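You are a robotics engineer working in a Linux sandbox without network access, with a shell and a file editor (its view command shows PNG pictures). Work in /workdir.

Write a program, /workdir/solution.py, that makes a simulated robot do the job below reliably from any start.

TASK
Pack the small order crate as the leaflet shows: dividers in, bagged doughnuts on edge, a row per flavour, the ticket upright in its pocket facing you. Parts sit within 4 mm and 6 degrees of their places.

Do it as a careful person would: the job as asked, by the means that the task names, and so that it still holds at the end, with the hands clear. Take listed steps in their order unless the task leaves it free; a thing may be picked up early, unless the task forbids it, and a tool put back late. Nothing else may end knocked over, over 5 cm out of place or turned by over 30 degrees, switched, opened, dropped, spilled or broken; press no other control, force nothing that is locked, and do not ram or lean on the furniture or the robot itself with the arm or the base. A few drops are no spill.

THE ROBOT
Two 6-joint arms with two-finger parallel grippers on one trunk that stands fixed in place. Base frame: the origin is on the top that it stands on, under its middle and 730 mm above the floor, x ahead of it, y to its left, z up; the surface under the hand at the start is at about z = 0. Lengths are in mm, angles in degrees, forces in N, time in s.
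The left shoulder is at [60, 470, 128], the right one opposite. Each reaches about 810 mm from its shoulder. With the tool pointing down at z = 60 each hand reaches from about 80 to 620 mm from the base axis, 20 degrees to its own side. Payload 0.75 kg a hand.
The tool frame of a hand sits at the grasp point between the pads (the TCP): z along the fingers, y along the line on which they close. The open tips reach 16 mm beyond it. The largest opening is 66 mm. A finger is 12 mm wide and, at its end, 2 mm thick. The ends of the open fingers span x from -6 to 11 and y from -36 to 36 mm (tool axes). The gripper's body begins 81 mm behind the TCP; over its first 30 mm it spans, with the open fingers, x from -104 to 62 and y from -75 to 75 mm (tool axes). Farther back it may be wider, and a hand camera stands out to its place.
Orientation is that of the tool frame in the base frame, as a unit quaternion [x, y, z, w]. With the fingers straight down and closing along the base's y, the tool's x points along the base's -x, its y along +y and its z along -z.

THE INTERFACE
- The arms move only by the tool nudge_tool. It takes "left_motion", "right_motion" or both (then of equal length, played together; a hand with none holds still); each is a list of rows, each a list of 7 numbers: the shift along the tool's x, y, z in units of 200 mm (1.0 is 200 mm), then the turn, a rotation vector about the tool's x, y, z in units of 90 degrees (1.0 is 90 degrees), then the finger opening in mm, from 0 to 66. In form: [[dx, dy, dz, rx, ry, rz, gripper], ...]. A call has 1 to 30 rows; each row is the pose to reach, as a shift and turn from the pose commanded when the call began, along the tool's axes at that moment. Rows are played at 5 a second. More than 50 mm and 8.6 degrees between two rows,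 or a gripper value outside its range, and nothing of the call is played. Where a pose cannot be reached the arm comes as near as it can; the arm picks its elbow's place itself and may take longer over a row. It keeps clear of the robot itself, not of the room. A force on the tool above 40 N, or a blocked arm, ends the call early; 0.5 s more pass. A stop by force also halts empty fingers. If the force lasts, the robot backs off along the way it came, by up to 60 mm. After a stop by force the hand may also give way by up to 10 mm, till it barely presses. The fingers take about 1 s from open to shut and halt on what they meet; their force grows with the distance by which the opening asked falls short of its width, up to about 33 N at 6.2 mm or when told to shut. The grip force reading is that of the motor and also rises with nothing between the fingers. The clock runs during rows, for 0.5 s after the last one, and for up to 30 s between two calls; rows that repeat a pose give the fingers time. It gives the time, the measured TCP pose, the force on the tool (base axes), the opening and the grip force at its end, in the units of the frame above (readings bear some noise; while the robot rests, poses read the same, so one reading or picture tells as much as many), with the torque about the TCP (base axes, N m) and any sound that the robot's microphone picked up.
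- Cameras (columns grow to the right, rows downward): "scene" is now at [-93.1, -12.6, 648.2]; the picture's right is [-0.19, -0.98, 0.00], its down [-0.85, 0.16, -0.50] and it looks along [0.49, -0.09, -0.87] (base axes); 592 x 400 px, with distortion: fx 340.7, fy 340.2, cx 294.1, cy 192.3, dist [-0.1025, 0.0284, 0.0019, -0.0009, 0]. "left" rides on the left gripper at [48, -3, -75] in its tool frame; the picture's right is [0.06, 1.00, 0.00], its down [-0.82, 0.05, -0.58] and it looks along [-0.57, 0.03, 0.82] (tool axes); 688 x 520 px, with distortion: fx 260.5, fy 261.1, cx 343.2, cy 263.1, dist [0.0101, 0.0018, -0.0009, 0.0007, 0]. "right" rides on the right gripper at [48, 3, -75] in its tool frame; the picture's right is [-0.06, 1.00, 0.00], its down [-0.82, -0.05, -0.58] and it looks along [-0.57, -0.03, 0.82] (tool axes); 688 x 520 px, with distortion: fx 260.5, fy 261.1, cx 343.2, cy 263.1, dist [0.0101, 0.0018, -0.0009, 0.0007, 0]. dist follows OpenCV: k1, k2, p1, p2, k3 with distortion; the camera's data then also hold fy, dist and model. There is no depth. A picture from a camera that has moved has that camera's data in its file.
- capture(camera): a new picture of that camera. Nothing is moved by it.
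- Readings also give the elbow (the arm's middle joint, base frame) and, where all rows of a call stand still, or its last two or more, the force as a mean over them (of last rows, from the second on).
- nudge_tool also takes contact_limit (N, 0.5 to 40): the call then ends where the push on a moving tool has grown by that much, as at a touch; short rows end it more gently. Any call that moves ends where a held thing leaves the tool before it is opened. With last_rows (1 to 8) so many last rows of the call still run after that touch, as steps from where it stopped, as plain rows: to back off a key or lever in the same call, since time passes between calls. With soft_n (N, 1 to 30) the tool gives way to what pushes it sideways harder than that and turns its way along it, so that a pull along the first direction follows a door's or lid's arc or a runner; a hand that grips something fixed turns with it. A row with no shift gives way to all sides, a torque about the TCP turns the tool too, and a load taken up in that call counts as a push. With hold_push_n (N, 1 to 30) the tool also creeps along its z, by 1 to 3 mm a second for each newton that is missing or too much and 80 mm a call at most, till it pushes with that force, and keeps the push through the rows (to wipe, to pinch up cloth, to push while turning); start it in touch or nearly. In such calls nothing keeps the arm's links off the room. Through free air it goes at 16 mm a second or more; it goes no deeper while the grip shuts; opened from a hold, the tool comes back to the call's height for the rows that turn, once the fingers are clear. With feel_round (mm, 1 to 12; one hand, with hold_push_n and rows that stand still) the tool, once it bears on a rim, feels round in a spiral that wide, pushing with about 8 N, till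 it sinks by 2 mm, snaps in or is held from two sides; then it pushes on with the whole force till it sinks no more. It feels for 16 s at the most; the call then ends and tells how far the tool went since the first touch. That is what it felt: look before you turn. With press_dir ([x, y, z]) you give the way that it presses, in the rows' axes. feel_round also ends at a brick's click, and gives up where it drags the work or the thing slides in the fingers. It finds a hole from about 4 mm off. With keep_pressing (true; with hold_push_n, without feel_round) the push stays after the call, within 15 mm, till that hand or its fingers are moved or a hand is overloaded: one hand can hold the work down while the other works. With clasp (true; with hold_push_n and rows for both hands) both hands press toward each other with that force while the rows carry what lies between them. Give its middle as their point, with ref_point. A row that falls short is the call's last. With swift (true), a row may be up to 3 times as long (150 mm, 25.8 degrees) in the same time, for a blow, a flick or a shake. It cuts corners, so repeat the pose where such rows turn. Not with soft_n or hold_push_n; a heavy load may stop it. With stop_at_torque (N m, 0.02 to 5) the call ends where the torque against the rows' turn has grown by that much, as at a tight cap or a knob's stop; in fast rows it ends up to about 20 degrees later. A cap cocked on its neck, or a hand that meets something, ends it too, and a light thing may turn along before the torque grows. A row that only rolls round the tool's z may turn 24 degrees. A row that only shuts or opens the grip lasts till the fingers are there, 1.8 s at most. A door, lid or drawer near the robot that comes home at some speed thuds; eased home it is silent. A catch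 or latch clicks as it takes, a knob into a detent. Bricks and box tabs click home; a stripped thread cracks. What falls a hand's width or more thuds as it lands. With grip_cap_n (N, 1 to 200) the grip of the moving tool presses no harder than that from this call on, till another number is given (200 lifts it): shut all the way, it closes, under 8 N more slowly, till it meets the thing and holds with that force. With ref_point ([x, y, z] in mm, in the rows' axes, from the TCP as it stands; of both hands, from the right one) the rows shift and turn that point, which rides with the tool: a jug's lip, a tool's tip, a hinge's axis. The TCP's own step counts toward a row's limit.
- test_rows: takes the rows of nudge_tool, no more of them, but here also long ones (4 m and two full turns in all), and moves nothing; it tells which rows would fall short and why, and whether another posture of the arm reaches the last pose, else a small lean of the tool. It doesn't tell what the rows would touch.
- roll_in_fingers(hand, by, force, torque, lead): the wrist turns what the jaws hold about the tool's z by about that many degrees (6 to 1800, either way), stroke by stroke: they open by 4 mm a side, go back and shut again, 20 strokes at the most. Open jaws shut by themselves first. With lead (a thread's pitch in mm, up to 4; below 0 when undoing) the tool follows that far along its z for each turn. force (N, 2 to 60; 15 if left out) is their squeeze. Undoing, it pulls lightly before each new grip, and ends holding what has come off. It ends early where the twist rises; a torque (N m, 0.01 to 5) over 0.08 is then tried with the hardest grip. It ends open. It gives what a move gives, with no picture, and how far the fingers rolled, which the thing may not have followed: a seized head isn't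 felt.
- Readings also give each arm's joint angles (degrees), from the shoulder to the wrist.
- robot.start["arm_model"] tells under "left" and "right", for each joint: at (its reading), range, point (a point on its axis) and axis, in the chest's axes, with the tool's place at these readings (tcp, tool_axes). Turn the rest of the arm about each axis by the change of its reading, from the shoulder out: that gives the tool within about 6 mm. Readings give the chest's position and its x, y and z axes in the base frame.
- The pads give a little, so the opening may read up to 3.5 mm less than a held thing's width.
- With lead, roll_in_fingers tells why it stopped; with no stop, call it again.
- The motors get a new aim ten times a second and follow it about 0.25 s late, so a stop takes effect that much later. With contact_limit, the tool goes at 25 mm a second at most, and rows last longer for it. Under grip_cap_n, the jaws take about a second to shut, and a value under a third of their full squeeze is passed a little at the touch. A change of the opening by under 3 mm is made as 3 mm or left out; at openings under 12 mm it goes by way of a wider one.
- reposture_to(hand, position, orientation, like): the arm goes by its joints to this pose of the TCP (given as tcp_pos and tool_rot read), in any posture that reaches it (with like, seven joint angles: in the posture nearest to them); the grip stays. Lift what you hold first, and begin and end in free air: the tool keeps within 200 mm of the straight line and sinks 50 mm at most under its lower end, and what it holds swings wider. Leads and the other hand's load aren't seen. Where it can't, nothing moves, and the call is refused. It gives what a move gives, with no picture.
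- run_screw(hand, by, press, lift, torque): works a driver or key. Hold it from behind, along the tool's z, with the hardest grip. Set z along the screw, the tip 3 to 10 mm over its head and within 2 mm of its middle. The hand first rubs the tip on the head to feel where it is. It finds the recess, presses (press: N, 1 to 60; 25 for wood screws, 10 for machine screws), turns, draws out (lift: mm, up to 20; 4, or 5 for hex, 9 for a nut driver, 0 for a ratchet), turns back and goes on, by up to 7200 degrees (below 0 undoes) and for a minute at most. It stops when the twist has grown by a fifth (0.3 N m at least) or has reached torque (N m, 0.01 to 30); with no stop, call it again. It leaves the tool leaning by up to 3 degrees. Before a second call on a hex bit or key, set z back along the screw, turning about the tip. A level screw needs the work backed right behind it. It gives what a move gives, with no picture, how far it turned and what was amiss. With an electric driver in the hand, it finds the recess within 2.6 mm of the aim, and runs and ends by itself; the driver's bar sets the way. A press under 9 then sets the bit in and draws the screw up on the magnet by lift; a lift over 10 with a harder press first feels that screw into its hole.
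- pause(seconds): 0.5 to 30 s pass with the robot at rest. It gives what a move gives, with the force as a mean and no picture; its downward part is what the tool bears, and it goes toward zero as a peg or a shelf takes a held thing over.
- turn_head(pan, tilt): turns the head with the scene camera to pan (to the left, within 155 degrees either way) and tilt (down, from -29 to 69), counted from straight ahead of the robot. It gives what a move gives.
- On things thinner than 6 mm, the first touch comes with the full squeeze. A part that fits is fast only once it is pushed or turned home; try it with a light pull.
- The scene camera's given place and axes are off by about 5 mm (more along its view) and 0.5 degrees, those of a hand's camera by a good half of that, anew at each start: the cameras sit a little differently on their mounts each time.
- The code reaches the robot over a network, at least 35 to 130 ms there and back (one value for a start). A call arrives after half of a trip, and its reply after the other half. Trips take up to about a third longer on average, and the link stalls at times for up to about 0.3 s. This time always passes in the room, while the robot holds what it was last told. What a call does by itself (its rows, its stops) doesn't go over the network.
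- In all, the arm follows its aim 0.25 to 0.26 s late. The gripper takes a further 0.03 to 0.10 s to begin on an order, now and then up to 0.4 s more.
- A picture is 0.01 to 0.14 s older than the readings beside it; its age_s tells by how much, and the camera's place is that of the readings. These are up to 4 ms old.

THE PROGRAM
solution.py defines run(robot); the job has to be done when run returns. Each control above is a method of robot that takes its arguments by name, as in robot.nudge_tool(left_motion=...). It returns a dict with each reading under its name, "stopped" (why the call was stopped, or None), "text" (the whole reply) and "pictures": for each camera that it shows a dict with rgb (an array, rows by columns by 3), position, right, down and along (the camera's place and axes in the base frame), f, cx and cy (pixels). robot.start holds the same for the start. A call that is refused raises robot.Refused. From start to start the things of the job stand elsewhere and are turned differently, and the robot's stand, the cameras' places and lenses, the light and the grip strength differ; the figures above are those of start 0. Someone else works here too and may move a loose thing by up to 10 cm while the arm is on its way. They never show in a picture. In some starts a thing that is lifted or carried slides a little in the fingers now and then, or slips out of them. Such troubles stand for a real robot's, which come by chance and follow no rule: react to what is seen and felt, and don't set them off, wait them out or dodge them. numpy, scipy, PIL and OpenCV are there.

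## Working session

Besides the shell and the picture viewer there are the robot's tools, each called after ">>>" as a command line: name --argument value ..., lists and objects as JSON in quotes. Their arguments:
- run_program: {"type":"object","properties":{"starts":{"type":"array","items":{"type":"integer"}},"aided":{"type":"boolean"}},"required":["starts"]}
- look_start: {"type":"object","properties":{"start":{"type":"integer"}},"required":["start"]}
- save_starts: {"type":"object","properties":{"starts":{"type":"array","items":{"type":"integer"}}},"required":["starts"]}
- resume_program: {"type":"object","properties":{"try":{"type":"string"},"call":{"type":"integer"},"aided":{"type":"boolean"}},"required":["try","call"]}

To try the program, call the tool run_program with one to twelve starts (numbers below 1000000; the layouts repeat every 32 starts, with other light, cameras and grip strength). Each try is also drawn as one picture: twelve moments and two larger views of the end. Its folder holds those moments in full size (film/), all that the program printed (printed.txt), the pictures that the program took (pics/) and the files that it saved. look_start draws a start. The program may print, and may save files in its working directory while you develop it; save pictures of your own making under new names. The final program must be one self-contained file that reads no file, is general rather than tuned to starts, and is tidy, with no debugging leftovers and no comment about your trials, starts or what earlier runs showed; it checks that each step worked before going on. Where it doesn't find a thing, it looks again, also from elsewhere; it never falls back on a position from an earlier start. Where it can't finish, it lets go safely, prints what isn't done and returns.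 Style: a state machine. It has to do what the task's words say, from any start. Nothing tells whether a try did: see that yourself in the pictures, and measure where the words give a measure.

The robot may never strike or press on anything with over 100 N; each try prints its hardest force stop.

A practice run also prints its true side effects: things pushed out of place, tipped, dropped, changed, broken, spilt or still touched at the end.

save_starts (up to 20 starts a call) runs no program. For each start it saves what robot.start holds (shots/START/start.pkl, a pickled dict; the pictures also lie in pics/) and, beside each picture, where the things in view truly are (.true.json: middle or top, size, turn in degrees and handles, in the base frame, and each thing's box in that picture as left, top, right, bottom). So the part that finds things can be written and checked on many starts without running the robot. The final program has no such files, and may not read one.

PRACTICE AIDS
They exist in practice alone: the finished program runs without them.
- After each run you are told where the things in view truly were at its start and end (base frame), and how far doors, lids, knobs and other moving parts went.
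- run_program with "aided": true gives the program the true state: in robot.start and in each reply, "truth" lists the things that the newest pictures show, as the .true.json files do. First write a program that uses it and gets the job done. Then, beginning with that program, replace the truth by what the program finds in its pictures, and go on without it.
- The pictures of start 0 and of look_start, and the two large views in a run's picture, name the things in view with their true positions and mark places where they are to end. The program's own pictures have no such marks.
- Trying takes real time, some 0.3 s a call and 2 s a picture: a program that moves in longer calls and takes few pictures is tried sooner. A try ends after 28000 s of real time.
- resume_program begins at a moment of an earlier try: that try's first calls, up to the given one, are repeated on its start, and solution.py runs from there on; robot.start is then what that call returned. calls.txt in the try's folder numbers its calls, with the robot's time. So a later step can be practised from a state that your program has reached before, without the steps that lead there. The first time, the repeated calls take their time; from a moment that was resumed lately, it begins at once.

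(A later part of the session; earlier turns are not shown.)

>>> run_program --starts '[136,153,139,128,131,133,140,143,146,148,151,157]' --aided true

```text
start 136: the program ran to its end; ended at 1593 s after 713 calls; force stops 0; side effects: none; picture: runs/049_start136/film.png
truly, at the start (base frame, mm): small order crate middle [300.0, -71.0, 37.0], turned -85.0 degrees; sealed strawberry doughnut middle [453.0, -76.0, 36.0], turned 91.0 degrees; sealed strawberry doughnut middle [474.0, 363.0, 36.0], turned 104.0 degrees; sealed strawberry doughnut middle [78.0, -221.0, 36.0], turned 141.0 degrees; sealed chocolate doughnut middle [132.0, 74.0, 36.0], turned -54.0 degrees; sealed chocolate doughnut middle [275.0, 418.0, 36.0], turned 45.0 degrees; sealed chocolate doughnut middle [189.0, -374.0, 36.0], turned 149.0 degrees; sealed pineapple doughnut middle [486.0, 201.0, 36.0], turned -61.0 degrees; sealed pineapple doughnut middle [271.0, -275.0, 40.0], turned -90.0 degrees; sealed pineapple doughnut middle [328.0, -359.0, 40.0], turned -90.0 degrees; crate divider middle [372.0, -461.0, 46.0], turned -76.0 degrees; crate divider middle [382.0, -500.0, 46.0], turned -76.0 degrees; order ticket middle [262.0, 319.0, 39.0], turned -88.0 degrees; piston middle [448.0, 500.0, 62.0], turned -90.0 degrees; sealed blueberry doughnut middle [385.0, -359.0, 40.0], turned -90.0 degrees; return spring middle [378.0, 500.0, 15.0], turned -90.0 degrees
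truly, at the end (base frame, mm): small order crate middle [305.0, -70.0, 37.0], turned -85.0 degrees; sealed strawberry doughnut middle [350.0, 19.0, 40.0], turned 95.0 degrees; sealed strawberry doughnut middle [296.0, 13.0, 40.0], turned -84.0 degrees; sealed strawberry doughnut middle [240.0, 7.0, 40.0], turned -84.0 degrees; sealed chocolate doughnut middle [358.0, -65.0, 40.0], turned 96.0 degrees; sealed chocolate doughnut middle [238.0, -73.0, 49.0], turned 95.0 degrees; sealed chocolate doughnut middle [292.0, -67.0, 33.0], turned -85.0 degrees; sealed pineapple doughnut middle [254.0, -156.0, 40.0], turned 95.0 degrees; sealed pineapple doughnut middle [368.0, -149.0, 40.0], turned 94.0 degrees; sealed pineapple doughnut middle [311.0, -154.0, 40.0], turned 96.0 degrees; crate divider middle [306.0, -112.0, 42.0], turned -85.0 degrees; crate divider middle [299.0, -28.0, 42.0], turned -85.0 degrees; order ticket middle [400.0, -61.0, 79.0], turned -85.0 degrees; piston middle [448.0, 500.0, 62.0], turned -90.0 degrees; pump barrel middle [448.0, 580.0, 38.0], turned -90.0 degrees; return spring middle [378.0, 500.0, 15.0], turned -90.0 degrees
[336] TROUBLE align: the left arm was stopped (stopped: stopped in row 22 (left hand): the held thing left the too
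[456] TROUBLE inspect: the middle chocolate doughnut is not in its place
[508] TROUBLE approach: the chocolate is not where it was
[523] TROUBLE choose: no arm can make the next move
[531] TROUBLE choose: no arm can make the next move
[575] TROUBLE choose: no arm can make the next move
[621] TROUBLE choose: no arm can make the next move
[667] TROUBLE choose: no arm can make the next move
[713] TROUBLE choose: no arm can make the next move
^^^^^^^^^^^^^^^^
SystemError: dev limit

1.6/0 1.2/0 2.6/1 2.0/1 2.1/0 12.0/17 11.9/70 0.8/1 2.9/0 2.6/1 2.7/1 0.8/3
cpu 330

start 153: the program ran to its end; ended at 933 s after 449 calls; force stops 0; side effects: none; picture: runs/049_start153/film.png
truly, at the start (base frame, mm): small order crate middle [316.0, -61.0, 37.0], turned -90.0 degrees; sealed strawberry doughnut middle [138.0, 279.0, 36.0], turned -26.0 degrees; sealed strawberry doughnut middle [271.0, 206.0, 40.0], turned 91.0 degrees; sealed strawberry doughnut middle [353.0, -278.0, 40.0], turned -93.0 degrees; sealed chocolate doughnut middle [137.0, 161.0, 36.0], turned -174.0 degrees; sealed chocolate doughnut middle [462.0, 142.0, 36.0], turned -108.0 degrees; sealed chocolate doughnut middle [114.0, -195.0, 36.0], turned 54.0 degrees; sealed pineapple doughnut middle [500.0, 257.0, 36.0], turned -94.0 degrees; sealed pineapple doughnut middle [296.0, -275.0, 40.0], turned -93.0 degrees; sealed pineapple doughnut middle [348.0, -362.0, 40.0], turned -93.0 degrees; crate divider middle [327.0, -468.0, 46.0], turned -71.0 degrees; crate divider middle [340.0, -505.0, 46.0], turned -71.0 degrees; order ticket middle [328.0, 352.0, 39.0], turned -87.0 degrees; sealed blueberry doughnut middle [328.0, 135.0, 40.0], turned -90.0 degrees; ribbed steel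 tray middle [328.0, 177.0, 8.0], turned -90.0 degrees; sealed blueberry doughnut middle [405.0, -365.0, 40.0], turned -93.0 degrees
truly, at the end (base frame, mm): small order crate middle [315.0, -57.0, 37.0], turned -90.0 degrees; sealed strawberry doughnut middle [370.0, 25.0, 40.0], turned -90.0 degrees; sealed strawberry doughnut middle [313.0, 24.0, 40.0], turned -89.0 degrees; sealed strawberry doughnut middle [255.0, 26.0, 40.0], turned -89.0 degrees; sealed chocolate doughnut middle [312.0, -57.0, 40.0], turned -90.0 degrees; sealed chocolate doughnut middle [255.0, -58.0, 40.0], turned 90.0 degrees; sealed chocolate doughnut middle [370.0, -57.0, 40.0], turned -90.0 degrees; sealed pineapple doughnut middle [255.0, -143.0, 40.0], turned -90.0 degrees; sealed pineapple doughnut middle [370.0, -141.0, 40.0], turned 90.0 degrees; sealed pineapple doughnut middle [312.0, -139.0, 40.0], turned 90.0 degrees; crate divider middle [313.0, -98.0, 42.0], turned -90.0 degrees; crate divider middle [311.0, -16.0, 42.0], turned -90.0 degrees; order ticket middle [410.0, -56.0, 79.0], turned -90.0 degrees; sealed blueberry doughnut middle [405.0, -365.0, 40.0], turned -93.0 degrees; divider holder middle [334.0, -487.0, 13.0], turned -71.0 degrees; ticket holder middle [339.0, 349.0, 12.0], turned -98.0 degrees
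[77] TROUBLE insert: dropped on purpose
[237] TROUBLE grasp: the left arm was stopped (stopped: stopped in row 7 (left hand): the held thing left the tool
The crate is packed.
1.0/0 1.7/0 0.9/1 2.6/1 1.9/0 1.3/0 0.9/0 1.7/0 3.1/0 1.3/0 1.9/0 1.0/0
cpu 132

start 139: the program ran to its end; ended at 804 s after 394 calls; force stops 0; side effects: none; picture: runs/049_start139/film.png
truly, at the start (base frame, mm): small order crate middle [335.0, -58.0, 37.0], turned -89.0 degrees; sealed strawberry doughnut middle [116.0, 13.0, 36.0], turned -58.0 degrees; sealed strawberry doughnut middle [478.0, 146.0, 36.0], turned 107.0 degrees; sealed strawberry doughnut middle [171.0, -245.0, 36.0], turned 8.0 degrees; sealed chocolate doughnut middle [201.0, 331.0, 36.0], turned -88.0 degrees; sealed chocolate doughnut middle [138.0, 146.0, 36.0], turned 56.0 degrees; sealed chocolate doughnut middle [336.0, -350.0, 40.0], turned -87.0 degrees; sealed pineapple doughnut middle [558.0, 263.0, 36.0], turned 168.0 degrees; sealed pineapple doughnut middle [331.0, -266.0, 40.0], turned -87.0 degrees; sealed pineapple doughnut middle [132.0, -87.0, 36.0], turned 174.0 degrees; crate divider middle [330.0, -467.0, 46.0], turned -61.0 degrees; crate divider middle [350.0, -502.0, 46.0], turned -61.0 degrees; order ticket middle [342.0, 320.0, 39.0], turned -89.0 degrees; sealed blueberry doughnut middle [328.0, 135.0, 40.0], turned -90.0 degrees; sealed blueberry doughnut middle [450.0, -343.0, 40.0], turned -87.0 degrees; ribbed steel tray middle [328.0, 177.0, 8.0], turned -90.0 degrees
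truly, at the end (base frame, mm): small order crate middle [337.0, -53.0, 37.0], turned -89.0 degrees; sealed strawberry doughnut middle [332.0, 31.0, 40.0], turned -88.0 degrees; sealed strawberry doughnut middle [388.0, 32.0, 40.0], turned 92.0 degrees; sealed strawberry doughnut middle [275.0, 29.0, 40.0], turned 91.0 degrees; sealed chocolate doughnut middle [332.0, -54.0, 40.0], turned -88.0 degrees; sealed chocolate doughnut middle [277.0, -54.0, 40.0], turned -88.0 degrees; sealed chocolate doughnut middle [392.0, -51.0, 40.0], turned 92.0 degrees; sealed pineapple doughnut middle [279.0, -139.0, 40.0], turned 92.0 degrees; sealed pineapple doughnut middle [395.0, -134.0, 40.0], turned 92.0 degrees; sealed pineapple doughnut middle [338.0, -135.0, 40.0], turned 91.0 degrees; crate divider middle [335.0, -95.0, 42.0], turned -88.0 degrees; crate divider middle [333.0, -11.0, 42.0], turned -89.0 degrees; order ticket middle [432.0, -50.0, 79.0], turned -89.0 degrees; sealed blueberry doughnut middle [450.0, -343.0, 40.0], turned -87.0 degrees; divider holder middle [340.0, -484.0, 13.0], turned -61.0 degrees; ticket holder middle [343.0, 320.0, 12.0], turned -89.0 degrees
The crate is packed.
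0.9/0 1.1/1 0.7/0 1.3/1 1.7/1 0.9/1 1.9/1 2.0/1 2.3/1 3.3/0 3.3/1 1.3/0
cpu 97

start 128: the program ran to its end; ended at 883 s after 452 calls; force stops 0; side effects: none; picture: runs/049_start128/film.png
truly, at the start (base frame, mm): small order crate middle [377.0, -121.0, 37.0], turned -1.0 degrees; sealed strawberry doughnut middle [173.0, 273.0, 36.0], turned 36.0 degrees; sealed strawberry doughnut middle [187.0, -7.0, 36.0], turned -21.0 degrees; sealed strawberry doughnut middle [345.0, -287.0, 40.0], turned -89.0 degrees; sealed chocolate doughnut middle [464.0, 123.0, 36.0], turned -135.0 degrees; sealed chocolate doughnut middle [385.0, 135.0, 40.0], turned -90.0 degrees; sealed chocolate doughnut middle [310.0, -578.0, 36.0], turned 148.0 degrees; sealed pineapple doughnut middle [451.0, 339.0, 36.0], turned -1.0 degrees; sealed pineapple doughnut middle [166.0, -147.0, 36.0], turned -153.0 degrees; sealed pineapple doughnut middle [119.0, -338.0, 36.0], turned -62.0 degrees; crate divider middle [315.0, -459.0, 46.0], turned -100.0 degrees; crate divider middle [307.0, -498.0, 46.0], turned -100.0 degrees; order ticket middle [229.0, 370.0, 39.0], turned -112.0 degrees; piston middle [448.0, 500.0, 62.0], turned -90.0 degrees; return spring middle [378.0, 500.0, 15.0], turned -90.0 degrees; sealed blueberry doughnut middle [403.0, -370.0, 40.0], turned -89.0 degrees
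truly, at the end (base frame, mm): small order crate middle [366.0, -75.0, 37.0], turned -89.0 degrees; sealed strawberry doughnut middle [417.0, 8.0, 40.0], turned 91.0 degrees; sealed strawberry doughnut middle [361.0, 9.0, 40.0], turned 90.0 degrees; sealed strawberry doughnut middle [304.0, 8.0, 40.0], turned 91.0 degrees; sealed chocolate doughnut middle [363.0, -76.0, 40.0], turned 91.0 degrees; sealed chocolate doughnut middle [304.0, -76.0, 40.0], turned -89.0 degrees; sealed chocolate doughnut middle [418.0, -74.0, 40.0], turned -89.0 degrees; sealed pineapple doughnut middle [307.0, -158.0, 40.0], turned -89.0 degrees; sealed pineapple doughnut middle [419.0, -157.0, 40.0], turned 90.0 degrees; sealed pineapple doughnut middle [363.0, -157.0, 40.0], turned 91.0 degrees; crate divider middle [364.0, -116.0, 42.0], turned -89.0 degrees; crate divider middle [361.0, -33.0, 42.0], turned -89.0 degrees; order ticket middle [460.0, -72.0, 79.0], turned -90.0 degrees; sealed blueberry doughnut middle [403.0, -370.0, 40.0], turned -89.0 degrees; divider holder middle [311.0, -479.0, 13.0], turned -100.0 degrees; ribbed steel tray middle [346.0, -329.0, 8.0], turned -89.0 degrees
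[97] TROUBLE insert: dropped on purpose
The crate is packed.
1.2/0 1.2/0 1.3/0 1.3/1 1.6/0 1.7/0 1.3/0 1.6/0 1.3/0 1.6/0 2.1/1 1.7/1
cpu 110

start 131: the program ran to its end; ended at 920 s after 459 calls; force stops 0; side effects: none; picture: runs/049_start131/film.png
truly, at the start (base frame, mm): small order crate middle [212.0, -173.0, 37.0], turned 178.0 degrees; sealed strawberry doughnut middle [117.0, 122.0, 36.0], turned 103.0 degrees; sealed strawberry doughnut middle [196.0, 241.0, 36.0], turned -63.0 degrees; sealed strawberry doughnut middle [462.0, -361.0, 36.0], turned -45.0 degrees; sealed chocolate doughnut middle [271.0, 119.0, 40.0], turned -90.0 degrees; sealed chocolate doughnut middle [504.0, 133.0, 36.0], turned -103.0 degrees; sealed chocolate doughnut middle [142.0, -345.0, 36.0], turned -17.0 degrees; sealed pineapple doughnut middle [129.0, 15.0, 36.0], turned -54.0 degrees; sealed pineapple doughnut middle [419.0, -232.0, 36.0], turned 125.0 degrees; sealed pineapple doughnut middle [328.0, -459.0, 40.0], turned -90.0 degrees; crate divider middle [265.0, -593.0, 46.0], turned -120.0 degrees; crate divider middle [245.0, -628.0, 46.0], turned -120.0 degrees; order ticket middle [327.0, 226.0, 39.0], turned -109.0 degrees; pump barrel middle [448.0, 480.0, 38.0], turned -90.0 degrees; piston middle [448.0, 400.0, 62.0], turned -90.0 degrees; barrel cap middle [363.0, 480.0, 8.0], turned -90.0 degrees
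truly, at the end (base frame, mm): small order crate middle [264.0, -149.0, 37.0], turned -91.0 degrees; sealed strawberry doughnut middle [260.0, -67.0, 40.0], turned 89.0 degrees; sealed strawberry doughnut middle [204.0, -65.0, 40.0], turned -90.0 degrees; sealed strawberry doughnut middle [318.0, -66.0, 40.0], turned 90.0 degrees; sealed chocolate doughnut middle [317.0, -147.0, 40.0], turned 90.0 degrees; sealed chocolate doughnut middle [203.0, -149.0, 40.0], turned -90.0 degrees; sealed chocolate doughnut middle [260.0, -148.0, 40.0], turned 89.0 degrees; sealed pineapple doughnut middle [316.0, -232.0, 40.0], turned 89.0 degrees; sealed pineapple doughnut middle [259.0, -232.0, 40.0], turned -90.0 degrees; sealed pineapple doughnut middle [202.0, -231.0, 40.0], turned 89.0 degrees; crate divider middle [261.0, -107.0, 42.0], turned 89.0 degrees; crate divider middle [259.0, -191.0, 42.0], turned 89.0 degrees; order ticket middle [358.0, -149.0, 79.0], turned -91.0 degrees; sealed blueberry doughnut middle [385.0, -459.0, 40.0], turned -90.0 degrees; ribbed steel tray middle [328.0, -417.0, 8.0], turned -90.0 degrees; nozzle nut middle [243.0, 405.0, 8.0], turned -90.0 degrees
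[103] TROUBLE insert: dropped on purpose
The crate is packed.
0.9/0 1.2/0 1.2/1 2.3/0 1.5/1 1.4/1 1.3/0 3.1/1 0.7/0 0.7/1 1.2/0 2.0/0
cpu 116

start 133: the program ran to its end; ended at 1480 s after 711 calls; force stops 0; side effects: none; picture: runs/049_start133/film.png
truly, at the start (base frame, mm): small order crate middle [337.0, -84.0, 37.0], turned 84.0 degrees; sealed strawberry doughnut middle [390.0, 172.0, 40.0], turned 83.0 degrees; sealed strawberry doughnut middle [83.0, 161.0, 36.0], turned 62.0 degrees; sealed strawberry doughnut middle [85.0, -305.0, 36.0], turned -73.0 degrees; sealed chocolate doughnut middle [271.0, 219.0, 40.0], turned -90.0 degrees; sealed chocolate doughnut middle [480.0, 190.0, 36.0], turned 16.0 degrees; sealed chocolate doughnut middle [349.0, -362.0, 40.0], turned -91.0 degrees; sealed pineapple doughnut middle [293.0, 419.0, 36.0], turned 22.0 degrees; sealed pineapple doughnut middle [350.0, -278.0, 40.0], turned -91.0 degrees; sealed pineapple doughnut middle [121.0, -168.0, 36.0], turned -29.0 degrees; crate divider middle [322.0, -484.0, 46.0], turned -106.0 degrees; crate divider middle [311.0, -523.0, 46.0], turned -106.0 degrees; order ticket middle [398.0, 344.0, 39.0], turned -92.0 degrees; sealed blueberry doughnut middle [328.0, 135.0, 40.0], turned -90.0 degrees; sealed blueberry doughnut middle [463.0, -363.0, 40.0], turned -91.0 degrees; ribbed steel tray middle [407.0, -320.0, 8.0], turned -91.0 degrees
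truly, at the end (base frame, mm): small order crate middle [301.0, -58.0, 37.0], turned -89.0 degrees; sealed strawberry doughnut middle [354.0, 27.0, 40.0], turned -89.0 degrees; sealed strawberry doughnut middle [239.0, 26.0, 40.0], turned -90.0 degrees; sealed strawberry doughnut middle [296.0, 27.0, 40.0], turned 90.0 degrees; sealed chocolate doughnut middle [297.0, -56.0, 40.0], turned 91.0 degrees; sealed chocolate doughnut middle [241.0, -58.0, 40.0], turned -90.0 degrees; sealed chocolate doughnut middle [354.0, -55.0, 40.0], turned 90.0 degrees; sealed pineapple doughnut middle [356.0, -139.0, 40.0], turned 90.0 degrees; sealed pineapple doughnut middle [240.0, -141.0, 40.0], turned 91.0 degrees; sealed pineapple doughnut middle [298.0, -142.0, 40.0], turned 91.0 degrees; crate divider middle [298.0, -16.0, 42.0], turned 91.0 degrees; crate divider middle [298.0, -100.0, 42.0], turned 91.0 degrees; order ticket middle [396.0, -58.0, 79.0], turned -89.0 degrees; sealed blueberry doughnut middle [463.0, -363.0, 40.0], turned -91.0 degrees; divider holder middle [317.0, -503.0, 13.0], turned -106.0 degrees; ticket holder middle [398.0, 344.0, 12.0], turned -92.0 degrees
[240] TROUBLE align: the left arm was stopped (stopped: stopped in row 17 (left hand): the held thing left the too
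[529] TROUBLE grasp: the right arm was stopped (stopped: stopped in row 4 (right hand): the held thing left the to
[557] TROUBLE grasp: the pineapple is not where it was
The crate is packed.
1.5/0 0.9/0 2.2/1 2.2/1 1.6/0 1.4/1 2.2/0 2.2/1 2.3/0 1.5/0 1.3/1 1.7/0
cpu 213

start 140: the program ran to its end; ended at 906 s after 457 calls; force stops 0; side effects: none; picture: runs/049_start140/film.png
truly, at the start (base frame, mm): small order crate middle [301.0, -22.0, 37.0], turned -86.0 degrees; sealed strawberry doughnut middle [488.0, 402.0, 36.0], turned -144.0 degrees; sealed strawberry doughnut middle [40.0, 241.0, 36.0], turned -72.0 degrees; sealed strawberry doughnut middle [397.0, -208.0, 36.0], turned 99.0 degrees; sealed chocolate doughnut middle [-8.0, 95.0, 36.0], turned 8.0 degrees; sealed chocolate doughnut middle [335.0, 185.0, 40.0], turned -90.0 degrees; sealed chocolate doughnut middle [221.0, -309.0, 40.0], turned -90.0 degrees; sealed pineapple doughnut middle [451.0, 276.0, 36.0], turned -125.0 degrees; sealed pineapple doughnut middle [110.0, -30.0, 36.0], turned 118.0 degrees; sealed pineapple doughnut middle [112.0, -218.0, 36.0], turned -71.0 degrees; crate divider middle [322.0, -435.0, 46.0], turned -58.0 degrees; crate divider middle [343.0, -469.0, 46.0], turned -58.0 degrees; order ticket middle [247.0, 392.0, 39.0], turned -107.0 degrees; sealed blueberry doughnut middle [335.0, -309.0, 40.0], turned -90.0 degrees; ribbed steel tray middle [278.0, -267.0, 8.0], turned -90.0 degrees; sealed blueberry doughnut middle [278.0, 185.0, 40.0], turned -90.0 degrees
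truly, at the end (base frame, mm): small order crate middle [314.0, -21.0, 37.0], turned -88.0 degrees; sealed strawberry doughnut middle [364.0, 64.0, 40.0], turned 92.0 degrees; sealed strawberry doughnut middle [308.0, 62.0, 40.0], turned 92.0 degrees; sealed strawberry doughnut middle [249.0, 62.0, 40.0], turned 92.0 degrees; sealed chocolate doughnut middle [368.0, -20.0, 40.0], turned 92.0 degrees; sealed chocolate doughnut middle [252.0, -22.0, 40.0], turned 92.0 degrees; sealed chocolate doughnut middle [308.0, -22.0, 40.0], turned 92.0 degrees; sealed pineapple doughnut middle [256.0, -106.0, 40.0], turned 92.0 degrees; sealed pineapple doughnut middle [370.0, -101.0, 40.0], turned -88.0 degrees; sealed pineapple doughnut middle [313.0, -104.0, 40.0], turned 92.0 degrees; crate divider middle [312.0, -62.0, 42.0], turned -88.0 degrees; crate divider middle [308.0, 20.0, 42.0], turned -88.0 degrees; order ticket middle [408.0, -18.0, 79.0], turned -88.0 degrees; divider holder middle [332.0, -452.0, 13.0], turned -58.0 degrees; sealed blueberry doughnut middle [335.0, -309.0, 40.0], turned -90.0 degrees; ticket holder middle [250.0, 391.0, 12.0], turned -107.0 degrees
[65] TROUBLE grasp: the divider does not sit in the fingers as it should
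[148] TROUBLE insert: dropped on purpose
The crate is packed.
1.3/0 0.9/0 2.8/0 0.8/0 0.9/0 2.0/0 2.7/0 1.2/0 0.8/0 0.8/0 1.3/0 1.1/0
cpu 144

start 143: the program ran to its end; ended at 1460 s after 722 calls; force stops 0; side effects: none; picture: runs/049_start143/film.png
truly, at the start (base frame, mm): small order crate middle [332.0, -70.0, 37.0], turned -90.0 degrees; sealed strawberry doughnut middle [152.0, -96.0, 36.0], turned 151.0 degrees; sealed strawberry doughnut middle [420.0, 307.0, 36.0], turned 47.0 degrees; sealed strawberry doughnut middle [235.0, -266.0, 40.0], turned -95.0 degrees; sealed chocolate doughnut middle [157.0, 141.0, 36.0], turned 49.0 degrees; sealed chocolate doughnut middle [151.0, 347.0, 36.0], turned -92.0 degrees; sealed chocolate doughnut middle [400.0, -308.0, 36.0], turned -176.0 degrees; sealed pineapple doughnut middle [174.0, 248.0, 36.0], turned 94.0 degrees; sealed pineapple doughnut middle [168.0, -327.0, 40.0], turned 89.0 degrees; sealed pineapple doughnut middle [475.0, -97.0, 36.0], turned 90.0 degrees; crate divider middle [348.0, -447.0, 46.0], turned -99.0 degrees; crate divider middle [342.0, -487.0, 46.0], turned -99.0 degrees; order ticket middle [314.0, 365.0, 39.0], turned -80.0 degrees; sealed blueberry doughnut middle [328.0, 135.0, 40.0], turned -90.0 degrees; divider holder middle [345.0, -467.0, 13.0], turned -99.0 degrees; sealed blueberry doughnut middle [284.0, -355.0, 40.0], turned -95.0 degrees
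truly, at the end (base frame, mm): small order crate middle [353.0, -95.0, 37.0], turned -98.0 degrees; sealed strawberry doughnut middle [305.0, -5.0, 40.0], turned 82.0 degrees; sealed strawberry doughnut middle [418.0, -20.0, 40.0], turned -98.0 degrees; sealed strawberry doughnut middle [360.0, -13.0, 40.0], turned -99.0 degrees; sealed chocolate doughnut middle [349.0, -93.0, 40.0], turned -98.0 degrees; sealed chocolate doughnut middle [292.0, -85.0, 40.0], turned -98.0 degrees; sealed chocolate doughnut middle [403.0, -100.0, 40.0], turned 83.0 degrees; sealed pineapple doughnut middle [280.0, -169.0, 40.0], turned 82.0 degrees; sealed pineapple doughnut middle [339.0, -175.0, 40.0], turned -98.0 degrees; sealed pineapple doughnut middle [395.0, -183.0, 40.0], turned -99.0 degrees; crate divider middle [342.0, -135.0, 42.0], turned -98.0 degrees; crate divider middle [354.0, -53.0, 42.0], turned -98.0 degrees; order ticket middle [440.0, -112.0, 84.0], turned -95.0 degrees; divider holder middle [345.0, -467.0, 13.0], turned -99.0 degrees; sealed blueberry doughnut middle [284.0, -355.0, 40.0], turned -95.0 degrees; ticket holder middle [337.0, 369.0, 12.0], turned -79.0 degrees
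[191] TROUBLE grasp: the chocolate is not where it was
[227] TROUBLE set_down: the left arm was stopped (stopped: stopped in row 16 (left hand): the held thing left the 
[280] TROUBLE grasp: the left arm was stopped (stopped: stopped in row 4 (left hand): the held thing left the tool
[510] TROUBLE insert: dropped on purpose
[632] TROUBLE insert: dropped on purpose
The crate is packed.
1.5/1 2.0/1 1.0/0 1.5/1 0.9/0 2.0/0 1.8/0 3.9/1 1.7/0 2.1/0 1.9/1 9.5/55
cpu 207

start 146: the program ran to its end; ended at 1256 s after 592 calls; force stops 0; side effects: none; picture: runs/049_start146/film.png
truly, at the start (base frame, mm): small order crate middle [239.0, -183.0, 37.0], turned 170.0 degrees; sealed strawberry doughnut middle [187.0, 107.0, 36.0], turned -80.0 degrees; sealed strawberry doughnut middle [456.0, -154.0, 36.0], turned 80.0 degrees; sealed strawberry doughnut middle [381.0, -661.0, 36.0], turned -16.0 degrees; sealed chocolate doughnut middle [429.0, 204.0, 36.0], turned 12.0 degrees; sealed chocolate doughnut middle [113.0, -17.0, 36.0], turned 167.0 degrees; sealed chocolate doughnut middle [472.0, -316.0, 36.0], turned 116.0 degrees; sealed pineapple doughnut middle [466.0, 23.0, 36.0], turned -178.0 degrees; sealed pineapple doughnut middle [148.0, -346.0, 36.0], turned -78.0 degrees; sealed pineapple doughnut middle [328.0, -459.0, 40.0], turned -90.0 degrees; crate divider middle [261.0, -544.0, 46.0], turned -95.0 degrees; crate divider middle [257.0, -584.0, 46.0], turned -95.0 degrees; order ticket middle [193.0, 220.0, 39.0], turned -85.0 degrees; sealed blueberry doughnut middle [385.0, -459.0, 40.0], turned -90.0 degrees; pump barrel middle [448.0, 480.0, 38.0], turned -90.0 degrees; piston middle [448.0, 400.0, 62.0], turned -90.0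 degrees
truly, at the end (base frame, mm): small order crate middle [288.0, -197.0, 37.0], turned -91.0 degrees; sealed strawberry doughnut middle [229.0, -111.0, 40.0], turned -91.0 degrees; sealed strawberry doughnut middle [343.0, -116.0, 40.0], turned -91.0 degrees; sealed strawberry doughnut middle [285.0, -113.0, 40.0], turned 89.0 degrees; sealed chocolate doughnut middle [341.0, -199.0, 40.0], turned -91.0 degrees; sealed chocolate doughnut middle [227.0, -195.0, 40.0], turned 89.0 degrees; sealed chocolate doughnut middle [283.0, -197.0, 40.0], turned -91.0 degrees; sealed pineapple doughnut middle [284.0, -280.0, 40.0], turned 89.0 degrees; sealed pineapple doughnut middle [226.0, -280.0, 40.0], turned 88.0 degrees; sealed pineapple doughnut middle [340.0, -282.0, 40.0], turned 86.0 degrees; crate divider middle [284.0, -239.0, 42.0], turned -91.0 degrees; crate divider middle [285.0, -155.0, 42.0], turned -91.0 degrees; order ticket middle [382.0, -200.0, 79.0], turned -90.0 degrees; sealed blueberry doughnut middle [385.0, -459.0, 40.0], turned -90.0 degrees; ribbed steel tray middle [328.0, -417.0, 8.0], turned -90.0 degrees; plunger knob middle [316.0, 400.0, 15.0], turned -90.0 degrees
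[108] TROUBLE grasp: the strawberry is not where it was
[223] TROUBLE grasp: the right arm was stopped (stopped: stopped in row 9 (right hand): the held thing left the to
[337] TROUBLE set_down: the left arm was stopped (stopped: stopped in row 22 (left hand): the held thing left the 
[460] TROUBLE grasp: the right arm was stopped (stopped: stopped in row 7 (right hand): the held thing left the to
The crate is packed.
0.9/0 0.9/0 2.1/0 1.5/0 1.3/0 1.3/0 1.7/0 1.4/0 1.3/1 1.2/0 1.3/3 1.7/1
cpu 220

start 148: the program ran to its end; ended at 1074 s after 511 calls; force stops 0; side effects: none; picture: runs/049_start148/film.png
truly, at the start (base frame, mm): small order crate middle [252.0, -96.0, 37.0], turned -5.0 degrees; sealed strawberry doughnut middle [146.0, 150.0, 36.0], turned 124.0 degrees; sealed strawberry doughnut middle [454.0, -360.0, 36.0], turned -101.0 degrees; sealed chocolate doughnut middle [254.0, 399.0, 36.0], turned 122.0 degrees; sealed chocolate doughnut middle [371.0, 122.0, 40.0], turned -87.0 degrees; sealed chocolate doughnut middle [361.0, -571.0, 36.0], turned 90.0 degrees; sealed pineapple doughnut middle [461.0, 124.0, 36.0], turned -39.0 degrees; sealed pineapple doughnut middle [447.0, -258.0, 36.0], turned 73.0 degrees; sealed pineapple doughnut middle [139.0, -287.0, 36.0], turned 170.0 degrees; crate divider middle [367.0, -447.0, 46.0], turned -90.0 degrees; crate divider middle [367.0, -487.0, 46.0], turned -90.0 degrees; order ticket middle [174.0, 348.0, 39.0], turned -75.0 degrees; sealed blueberry doughnut middle [314.0, 119.0, 40.0], turned -87.0 degrees; sealed blueberry doughnut middle [385.0, -359.0, 40.0], turned -90.0 degrees; ribbed steel tray middle [328.0, -317.0, 8.0], turned -90.0 degrees; ribbed steel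 tray middle [312.0, 161.0, 8.0], turned -87.0 degrees
truly, at the end (base frame, mm): small order crate middle [213.0, -63.0, 37.0], turned -91.0 degrees; sealed strawberry doughnut middle [210.0, 19.0, 40.0], turned 89.0 degrees; sealed strawberry doughnut middle [155.0, 23.0, 40.0], turned 89.0 degrees; sealed strawberry doughnut middle [266.0, 21.0, 40.0], turned -91.0 degrees; sealed chocolate doughnut middle [151.0, -62.0, 40.0], turned -91.0 degrees; sealed chocolate doughnut middle [267.0, -63.0, 40.0], turned 88.0 degrees; sealed chocolate doughnut middle [207.0, -61.0, 40.0], turned 89.0 degrees; sealed pineapple doughnut middle [150.0, -145.0, 40.0], turned -91.0 degrees; sealed pineapple doughnut middle [206.0, -146.0, 40.0], turned 89.0 degrees; sealed pineapple doughnut middle [264.0, -147.0, 40.0], turned 89.0 degrees; crate divider middle [209.0, -104.0, 42.0], turned -91.0 degrees; crate divider middle [211.0, -21.0, 42.0], turned -91.0 degrees; order ticket middle [308.0, -64.0, 79.0], turned -90.0 degrees; sealed blueberry doughnut middle [385.0, -359.0, 40.0], turned -90.0 degrees; divider holder middle [367.0, -468.0, 13.0], turned -90.0 degrees; plunger knob middle [316.0, 500.0, 15.0], turned -90.0 degrees
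[149] TROUBLE grasp: the left arm was stopped (stopped: stopped in row 4 (left hand): the held thing left the tool
[294] TROUBLE grasp: the left arm was stopped (stopped: stopped in row 3 (left hand): the held thing left the tool
[345] TROUBLE approach: the chocolate is not where it was
The crate is packed.
1.1/0 0.9/0 2.3/0 1.6/0 2.8/0 1.7/0 3.2/0 1.3/1 1.3/0 2.2/0 1.3/0 0.7/1
cpu 195

start 151: the program ran to its end; ended at 1815 s after 771 calls; force stops 0; side effects: none; picture: runs/049_start151/film.png
truly, at the start (base frame, mm): small order crate middle [180.0, -279.0, 37.0], turned -17.0 degrees; sealed strawberry doughnut middle [409.0, -247.0, 36.0], turned 42.0 degrees; sealed strawberry doughnut middle [504.0, -53.0, 36.0], turned -76.0 degrees; sealed strawberry doughnut middle [365.0, -479.0, 40.0], turned -85.0 degrees; sealed chocolate doughnut middle [180.0, 141.0, 36.0], turned 109.0 degrees; sealed chocolate doughnut middle [108.0, -84.0, 36.0], turned -33.0 degrees; sealed chocolate doughnut middle [315.0, -567.0, 40.0], turned -85.0 degrees; sealed pineapple doughnut middle [418.0, -168.0, 36.0], turned -173.0 degrees; sealed pineapple doughnut middle [423.0, -354.0, 36.0], turned -162.0 degrees; sealed pineapple doughnut middle [199.0, -515.0, 36.0], turned 56.0 degrees; crate divider middle [237.0, -689.0, 46.0], turned -87.0 degrees; crate divider middle [239.0, -729.0, 46.0], turned -87.0 degrees; order ticket middle [308.0, 183.0, 39.0], turned -81.0 degrees; sealed blueberry doughnut middle [429.0, -558.0, 40.0], turned -85.0 degrees; pump barrel middle [448.0, 380.0, 38.0], turned -90.0 degrees; ribbed steel tray middle [369.0, -521.0, 8.0], turned -85.0 degrees
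truly, at the end (base frame, mm): small order crate middle [254.0, -238.0, 37.0], turned -89.0 degrees; sealed strawberry doughnut middle [191.0, -157.0, 40.0], turned 92.0 degrees; sealed strawberry doughnut middle [305.0, -152.0, 40.0], turned 91.0 degrees; sealed strawberry doughnut middle [249.0, -154.0, 40.0], turned 91.0 degrees; sealed chocolate doughnut middle [194.0, -240.0, 40.0], turned 91.0 degrees; sealed chocolate doughnut middle [252.0, -237.0, 40.0], turned 91.0 degrees; sealed chocolate doughnut middle [308.0, -235.0, 40.0], turned 91.0 degrees; sealed pineapple doughnut middle [309.0, -318.0, 40.0], turned 92.0 degrees; sealed pineapple doughnut middle [196.0, -321.0, 40.0], turned 91.0 degrees; sealed pineapple doughnut middle [253.0, -320.0, 40.0], turned 91.0 degrees; crate divider middle [251.0, -279.0, 42.0], turned -89.0 degrees; crate divider middle [249.0, -197.0, 42.0], turned -89.0 degrees; order ticket middle [389.0, -301.0, 1.0], turned -89.0 degrees; ticket holder middle [308.0, 183.0, 12.0], turned -82.0 degrees; ribbed steel tray middle [328.0, -23.0, 8.0], turned -90.0 degrees; sealed blueberry doughnut middle [328.0, -65.0, 40.0], turned -90.0 degrees
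[223] TROUBLE grasp: the right arm was stopped (stopped: stopped in row 9 (right hand): the held thing left the to
[366] TROUBLE grasp: the fingers landed on the pineapple
[406] TROUBLE grasp: the fingers landed on the pineapple
[503] TROUBLE insert: dropped on purpose
[557] TROUBLE inspect: the ticket is not in its place
[566] TROUBLE choose: no ticket is in sight
[572] TROUBLE choose: no ticket is in sight
[619] TROUBLE approach: the ticket is not where it was
[670] TROUBLE approach: the ticket is not where it was
[720] TROUBLE approach: the ticket is not where it was
[771] TROUBLE approach: the ticket is not where it was
^^^^^^^^^^^^^^^^
SystemError: dev limit

1.1/0 0.9/0 1.6/1 1.3/0 2.4/0 1.3/0 2.0/0 2.2/0 1.6/0 1.6/0 2.2/1 108.9/90
cpu 513

start 157: the program ran to its end; ended at 907 s after 433 calls; force stops 0; side effects: none; picture: runs/049_start157/film.png
truly, at the start (base frame, mm): small order crate middle [332.0, -70.0, 37.0], turned -90.0 degrees; sealed strawberry doughnut middle [426.0, 145.0, 36.0], turned 122.0 degrees; sealed strawberry doughnut middle [129.0, 338.0, 36.0], turned -157.0 degrees; sealed strawberry doughnut middle [143.0, -259.0, 36.0], turned -30.0 degrees; sealed chocolate doughnut middle [132.0, 15.0, 36.0], turned 30.0 degrees; sealed chocolate doughnut middle [325.0, 138.0, 40.0], turned -83.0 degrees; sealed chocolate doughnut middle [115.0, -69.0, 36.0], turned 16.0 degrees; sealed pineapple doughnut middle [440.0, 348.0, 36.0], turned -138.0 degrees; sealed pineapple doughnut middle [335.0, -282.0, 40.0], turned -93.0 degrees; sealed pineapple doughnut middle [235.0, -270.0, 36.0], turned 110.0 degrees; crate divider middle [359.0, -489.0, 46.0], turned -60.0 degrees; crate divider middle [379.0, -524.0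, 46.0], turned -60.0 degrees; order ticket middle [292.0, 346.0, 39.0], turned -96.0 degrees; sealed blueberry doughnut middle [269.0, 131.0, 40.0], turned -83.0 degrees; ribbed steel tray middle [263.0, 172.0, 8.0], turned -83.0 degrees; sealed blueberry doughnut middle [444.0, -372.0, 40.0], turned -93.0 degrees
truly, at the end (base frame, mm): small order crate middle [332.0, -69.0, 37.0], turned -90.0 degrees; sealed strawberry doughnut middle [330.0, 14.0, 40.0], turned -90.0 degrees; sealed strawberry doughnut middle [386.0, 15.0, 40.0], turned 90.0 degrees; sealed strawberry doughnut middle [271.0, 15.0, 40.0], turned 90.0 degrees; sealed chocolate doughnut middle [272.0, -67.0, 40.0], turned -90.0 degrees; sealed chocolate doughnut middle [328.0, -68.0, 40.0], turned 89.0 degrees; sealed chocolate doughnut middle [385.0, -68.0, 40.0], turned -90.0 degrees; sealed pineapple doughnut middle [271.0, -151.0, 40.0], turned 90.0 degrees; sealed pineapple doughnut middle [327.0, -152.0, 40.0], turned 89.0 degrees; sealed pineapple doughnut middle [385.0, -152.0, 40.0], turned -91.0 degrees; crate divider middle [328.0, -111.0, 42.0], turned -90.0 degrees; crate divider middle [328.0, -27.0, 42.0], turned -90.0 degrees; order ticket middle [427.0, -70.0, 79.0], turned -90.0 degrees; sealed blueberry doughnut middle [444.0, -372.0, 40.0], turned -93.0 degrees; divider holder middle [369.0, -506.0, 13.0], turned -60.0 degrees; plunger knob middle [316.0, 500.0, 15.0], turned -90.0 degrees
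[144] TROUBLE grasp: the strawberry is not where it was
The crate is packed.
1.0/0 1.0/0 1.3/0 1.7/0 1.3/0 2.2/0 1.3/1 1.3/0 1.3/0 1.7/1 0.9/1 1.0/0
cpu 131
```

```bash
cd /workdir && awk '/^\[32[0-9]\]/{f=1} f' runs/049_start136/notes.txt | grep -v "^      " | cut -c1-210 | head -100
```

```text
[321] crate right 0.75 [ 0.4  0.1 -0.  -0.   0.  -0. ]
[321] check the middle pineapple doughnut 0.49 score 0.48 [1.5 1.4 0.5] true-err [-1.2 -2.1 -0.7 -1. ] tilt 0
[321] plan pineapple [480.7 203.4] left lean 30 True grasp rest 1 cost 0.9 the near pineapple doughnut true-err [4.7 3.5 0.  1.7] tilt 0
[324] part 0.59 score 0.58 [-7.4 -3.5  0.   0.   0.  -0.7] true-err [-2.7 -0.2  0.   0.9] tilt 0
[327] part 0.56 score 0.56 [-0.4 -0.7  0.   0.   0.   0. ] true-err [-3.1 -0.9  0.   0.9] tilt 0
[332] grasp 40.8
  reply nudge_tool {'stopped in row 22 (left hand)': 'the held thing left the tool; the commanded pose is now the measured one'}
[336] TROUBLE align: the left arm was stopped (stopped: stopped in row 22 (left hand): the held thing left the tool; the commanded pose is now the measured one)
[348] crate scene 0.52 [ 0.1  0.   0.8  0.  -0.  -0. ]
[348] map suspects [array([ 405.9, -100.4]), array([ 282.6, -138.2]), array([488.3, 198.7]), array([583.5,  55.7]), array([238.6, 304.4])] trays [array([330.8, 178.5]), array([ 336. , -315.7])] 
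[354] examine pineapple [ 405.9 -100.4] score 0.59 share 0.73 (array([361. , -98.8,  98.8]), array([-9.8, 99.4, -5.6]), 'TRUE [360. -99. 100.] tilt 90 yaw -81.0')
[354] plan pineapple [361.  -98.8] right lean 0 False scoop rest 1 cost 6.7 [ 100. -130.] true-err [ 0.  -1.  -1.2  2.1] tilt 90
[356] part 0.46 score 0.35 [ 0.4  0.  -1.   0.   0.8  0. ] true-err [ 0.4  0.  -1.2  2.7] tilt 90
[359] part 0.38 score 0.29 [ 0.2  0.   0.1  0.  -0.5 -0. ] true-err [ 0.6 -0.  -1.2  2.3] tilt 90
[363] stroke [  0.1 -26.7  24.   -0.3   0.5  -0.1]
[365] scoop 62.1
  reply nudge_tool {'stopped in row 4 (right hand)': 'the held thing left the tool; the commanded pose is now the measured one'}
[368] scoop 35.1
  reply nudge_tool {'stopped in row 4 (right hand)': 'the held thing left the tool; the commanded pose is now the measured one'}
[379] examine pineapple [359.9 -98.4] score 0.49 share 0.61 (array([323.9, -69.1,  68.1]), array([-4.8,  2.1, 99.9]), 'TRUE [324. -69.  68.] tilt 2 yaw -87.0')
[379] plan pineapple [323.9 -69.1] right lean 0 True grasp rest 1 cost 0.0 the near pineapple doughnut true-err [-0.1  0.1  0.1  0.6] tilt 2
[381] part 0.52 score 0.52 [ 1.2 -0.6  0.   0.   0.   1.3] true-err [ 1.1 -0.4  0.1  2. ] tilt 2
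[384] part 0.52 score 0.51 [ 0.2  0.3  0.   0.   0.  -0. ] true-err [ 1.3 -0.1  0.1  1.9] tilt 2
[389] grasp 41.0
[395] crate right 0.76 [ 1.8 -0.7 -0.1 -0.   0.  -0. ]
[395] held 0.60 [-0.2 -0.   0. ] slid +1.2 [-0.3  0.2 -0.1] true-err [-0.5 -1.6  0.5  1.1] tilt 2
[398] hover [ 0.6 -0.6 -1.6 -0.2 -0.1  0.2]
[400] held 0.59 [-0.  0.  0.] slid +1.2 [-0.1  0.2 -0. ] true-err [ 0.  -1.6  0.6  1.3] tilt 2
[400] feet [-13.4 -13.2]
[400] entered True [-0.9  0.5 62.4 -0.1 -0.1  0.3] w 41.0
[401] seated True [-2.1  1.1  1.1  0.2  0.4 -0. ] w 41.0
[406] crate right 0.75 [ 0.  -0.2  0.1  0.   0.  -0. ]
[406] check the near pineapple doughnut 0.53 score 0.52 [-1.2  1.9  0.2] true-err [ 0.6 -3.1 -0.7 -0. ] tilt 0
[406] plan ticket [261.8 322.2] left lean 25 True grasp rest 1 cost 0.5 the ticket true-err [-3.2 -0.1  0.   1.5] tilt 0
[410] part 0.66 score 0.60 [ 4.2  3.1  0.   0.   0.  -1.7] true-err [ 0.9  3.1  0.  -0.2] tilt 0
[413] part 0.64 score 0.61 [-0.   0.1  0.   0.   0.  -0. ] true-err [ 0.9  3.3  0.  -0.3] tilt 0
[418] grasp 0.8
[419] held 0.94 [-0.2 -0.3  0.1] slid +0.3 [-0.1 -0.4  0. ] true-err [ 1.2  6.6  0.  -0.4] tilt 1
[424] crate left 0.75 [ 0.7 -0.7  1.3 -0.2 -0.1  0.1]
[424] held 0.95 [-0.1 -0.1  0. ] slid +0.0 [-0.2 -0.   0.1] true-err [ 1.2  0.8 -0.4 -0.2] tilt 1
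[431] hover [ 0.  -1.  -1.1 -0.1  0.2  0. ]
[434] entered False [ 2.1 -1.  21.6  0.6 -1.6 -0.1] w 0.8
[434] seated False [ 2.1 -1.  21.6  0.6 -1.6 -0.1] w 0.8
[438] crate left 0.76 [ 0.4 -0.5  0.6 -0.1 -0.1  0. ]
[438] held 0.93 [-0.4 -0.4  0.1] slid +1.0 [-0.6 -0.2  0.6] true-err [ 2.2  0.8 -1.  -0.8] tilt 1
[443] hover [-1.2  0.  -0.9 -0.2  0.1 -0.2]
[445] held 0.84 [-0.2  0.   0. ] slid +3.4 [ 2.6 -1.5 -1.3] true-err [ 1.9  0.3 -1.7 -0.1] tilt 0
[445] feet [-11.  -10.9]
[445] entered True [-0.1  0.8 14.  -0.  -0.1 -0.1] w 0.8
[446] seated True [ 0.3 -0.3 -1.5 -0.2 -0.1  0.1] w 0.8
[451] crate left 0.76 [-0.2 -0.2  0.4 -0.  -0.   0. ]
[451] check the ticket 0.68 score 0.68 [-0.3 -0.1 -0. ] true-err [ 0.8  0.6  0.3 -1. ] tilt 0
[456] crate right 0.71 [ 0.2  0.7  0.2  0.   0.  -0.1]
[456] crate right 0.71 [-0.2 -0.   0.  -0.   0.  -0. ]
[456] misfit [ 1.2  0.1 -0.1 -0.   0.   0. ]
[456] check the left divider 0.60 score 0.26 [1.2 0.1 0. ] true-err [-0.1 -1.  -0.5  0. ] tilt 0
[456] misfit [ 0.5 -0.3 -0.1  0.1  0.   0. ]
[456] check the right divider 0.81 score 0.81 [ 0.6 -0.6 -0.1] true-err [-0.7  0.3 -0.5  0. ] tilt 0
[456] misfit [ 0.3  1.7  0.  -0.  -0.   2.1]
[456] check the near strawberry doughnut 0.66 score 0.56 [0.3 1.6 1. ] true-err [-0.5 -1.3 -0.6 -1. ] tilt 0
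[456] misfit [-0.2  1.2  0.  -0.  -0.   0.9]
[456] check the middle strawberry doughnut 0.57 score 0.48 [-0.2  1.4  0.1] true-err [ 0.5 -0.8 -0.7 -1. ] tilt 0
[456] misfit [-1.4 -0.6 -0.   0.  -0.   0.5]
[456] check the far strawberry doughnut 0.54 score 0.41 [-1.3 -0.6 -0.1] true-err [ 1.7  0.9 -0.7 -0. ] tilt 0
[456] misfit [ 0.5 -4.3 -0.   0.  -0.   2.8]
[456] check the near chocolate doughnut 0.41 score 0.40 [ 0.7 -3.9  1.1] true-err [-0.1  3.9 -0.6 -3. ] tilt 0
[456] misfit [-2.  -6.8 -0.   0.  -0.  -7.5]
[456] check the middle chocolate doughnut 0.19 score 0.06 [-2.2 -1.3 -0.7] true-err [ 2.3 12.5 -2.5  1. ] tilt 27
[456] TROUBLE inspect: the middle chocolate doughnut is not in its place
[465] crate scene 0.51 [ 0.   0.2  0.2  0.  -0.1  0.1]
[465] map suspects [array([289.7, -57. ]), array([240. , -64.1]), array([ 588.3, -159.3]), array([585.1,  50.7]), array([ 579.9, -267.3])] trays [array([ 334.6, -319.4]), array([332.4, 178.4])] 
[471] examine chocolate [289.7 -57. ] score 0.37 share 0.48 (array([237.9, -75.3,  41.3]), array([ 5.8, -0.7, 99.8]), 'TRUE [236. -77.  40.] tilt 0 yaw -82.0')
[477] examine chocolate [240.  -64.1] score 0.34 share 0.46 (array([282.6, -68.4,  40.8]), array([-3. , 29.8, 95.4]), 'TRUE [284. -70.  42.] tilt 27 yaw -86.0')
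[477] plan chocolate [237.9 -75.3] right lean 0 True grasp rest 1 cost 0.0 the near chocolate doughnut true-err [ 1.4 -2.1  1.3  1.3] tilt 0
[479] part 0.45 score 0.41 [-2.2  0.1  0.   0.   0.  -1. ] true-err [-0.7 -2.1  1.3  0.3] tilt 0
[482] part 0.46 score 0.37 [-0.1  0.1  0.   0.   0.   0.1] true-err [-0.8 -2.   1.3  0.4] tilt 0
[487] grasp 41.0
[492] crate right 0.77 [ 0.9 -0.2  0.3  0.  -0.1 -0.1]
[492] held 0.39 [0. 0. 0.] slid +0.6 [-0.9  1.1  0.8] true-err [-0.4  0.2  0.9  2.1] tilt 1
[495] hover [ 0.1 -0.5 -1.5  0.  -0.3  0.1]
[497] held 0.47 [-0.1 -0.   0. ] slid +1.3 [-1.  -0.1  1.4] true-err [-0.6  0.6  0.4  2.2] tilt 2
[497] feet [-13.1 -12.7]
[497] entered True [ 0.9 -0.2 62.8 -0.1 -0.3  0.2] w 41.0
  reply nudge_tool {'stopped in row 17 (right hand)': "the force on the tool changed by as much as was asked; the commanded pose now lies on the row's line, as far along as the tool got"}
[501] seated True [-3.5 -0.3 -0.4  0.6  1.   0.1] w 44.0
[506] crate right 0.77 [-0.6  5.   0.1  0.  -0.  -0.2]
[506] check the near chocolate doughnut 0.33 score 0.28 [-0.3  0.6  0.7] true-err [ 2.8  7.2 -9.6  0. ] tilt 17
[506] plan chocolate [282.6 -68.4] right lean 0 False drag rest 1 cost 25.7 [302.6 -68.4] true-err [ 0.6 -9.5  7.8  2.1] tilt 70
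[508] part 0.18 score 0.10 [-0.7 -0.7  0.2  0.  -0.2 -0.5] true-err [ -0.1 -10.3   7.8   1.5] tilt 70
[508] TROUBLE approach: the chocolate is not where it was
[517] crate scene 0.55 [-0.4  0.1  0.2  0.  -0.  -0.1]
[517] map suspects [array([302. , -68.7]), array([ 588.7, -159.6]), array([584.7,  50.6]), array([ 580.2, -267.6]), array([ 350.4, -424. ])] trays [array([ 334.4, -319.8]), array([332.2, 178.5])] 
[523] examine chocolate [302.  -68.7] score 0.20 share 0.29 (array([295.3, -65.2,  23.4]), array([-1.6, 96.8, 25.2]), 'TRUE [292. -67.  33.] tilt 70 yaw -85.0')
[523] TROUBLE choose: no arm can make the next move
[531] crate scene 0.53 [-0.6 -0.1  0.3  0.  -0.  -0.1]
[531] map suspects [array([ 588.8, -157.9]), array([584.7,  53.2]), array([ 580.3, -267.3]), array([ 350.1, -423. ]), array([249.2, 304.4])] trays [array([332.2, 178.5]), array([ 335.9, -317. ])] 
[531] TROUBLE choose: no arm can make the next move
[575] crate scene 0.54 [-0.4  0.1  0.2  0.  -0.  -0. ]
[575] map suspects [array([ 587.2, -157.4]), array([585.3,  53.4]), array([ 580.8, -266.1]), array([ 349.7, -422.9]), array([249.4, 304.5])] trays [array([323.3, 181.6]), array([ 334.8, -317.1])] 
[575] TROUBLE choose: no arm can make the next move
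```

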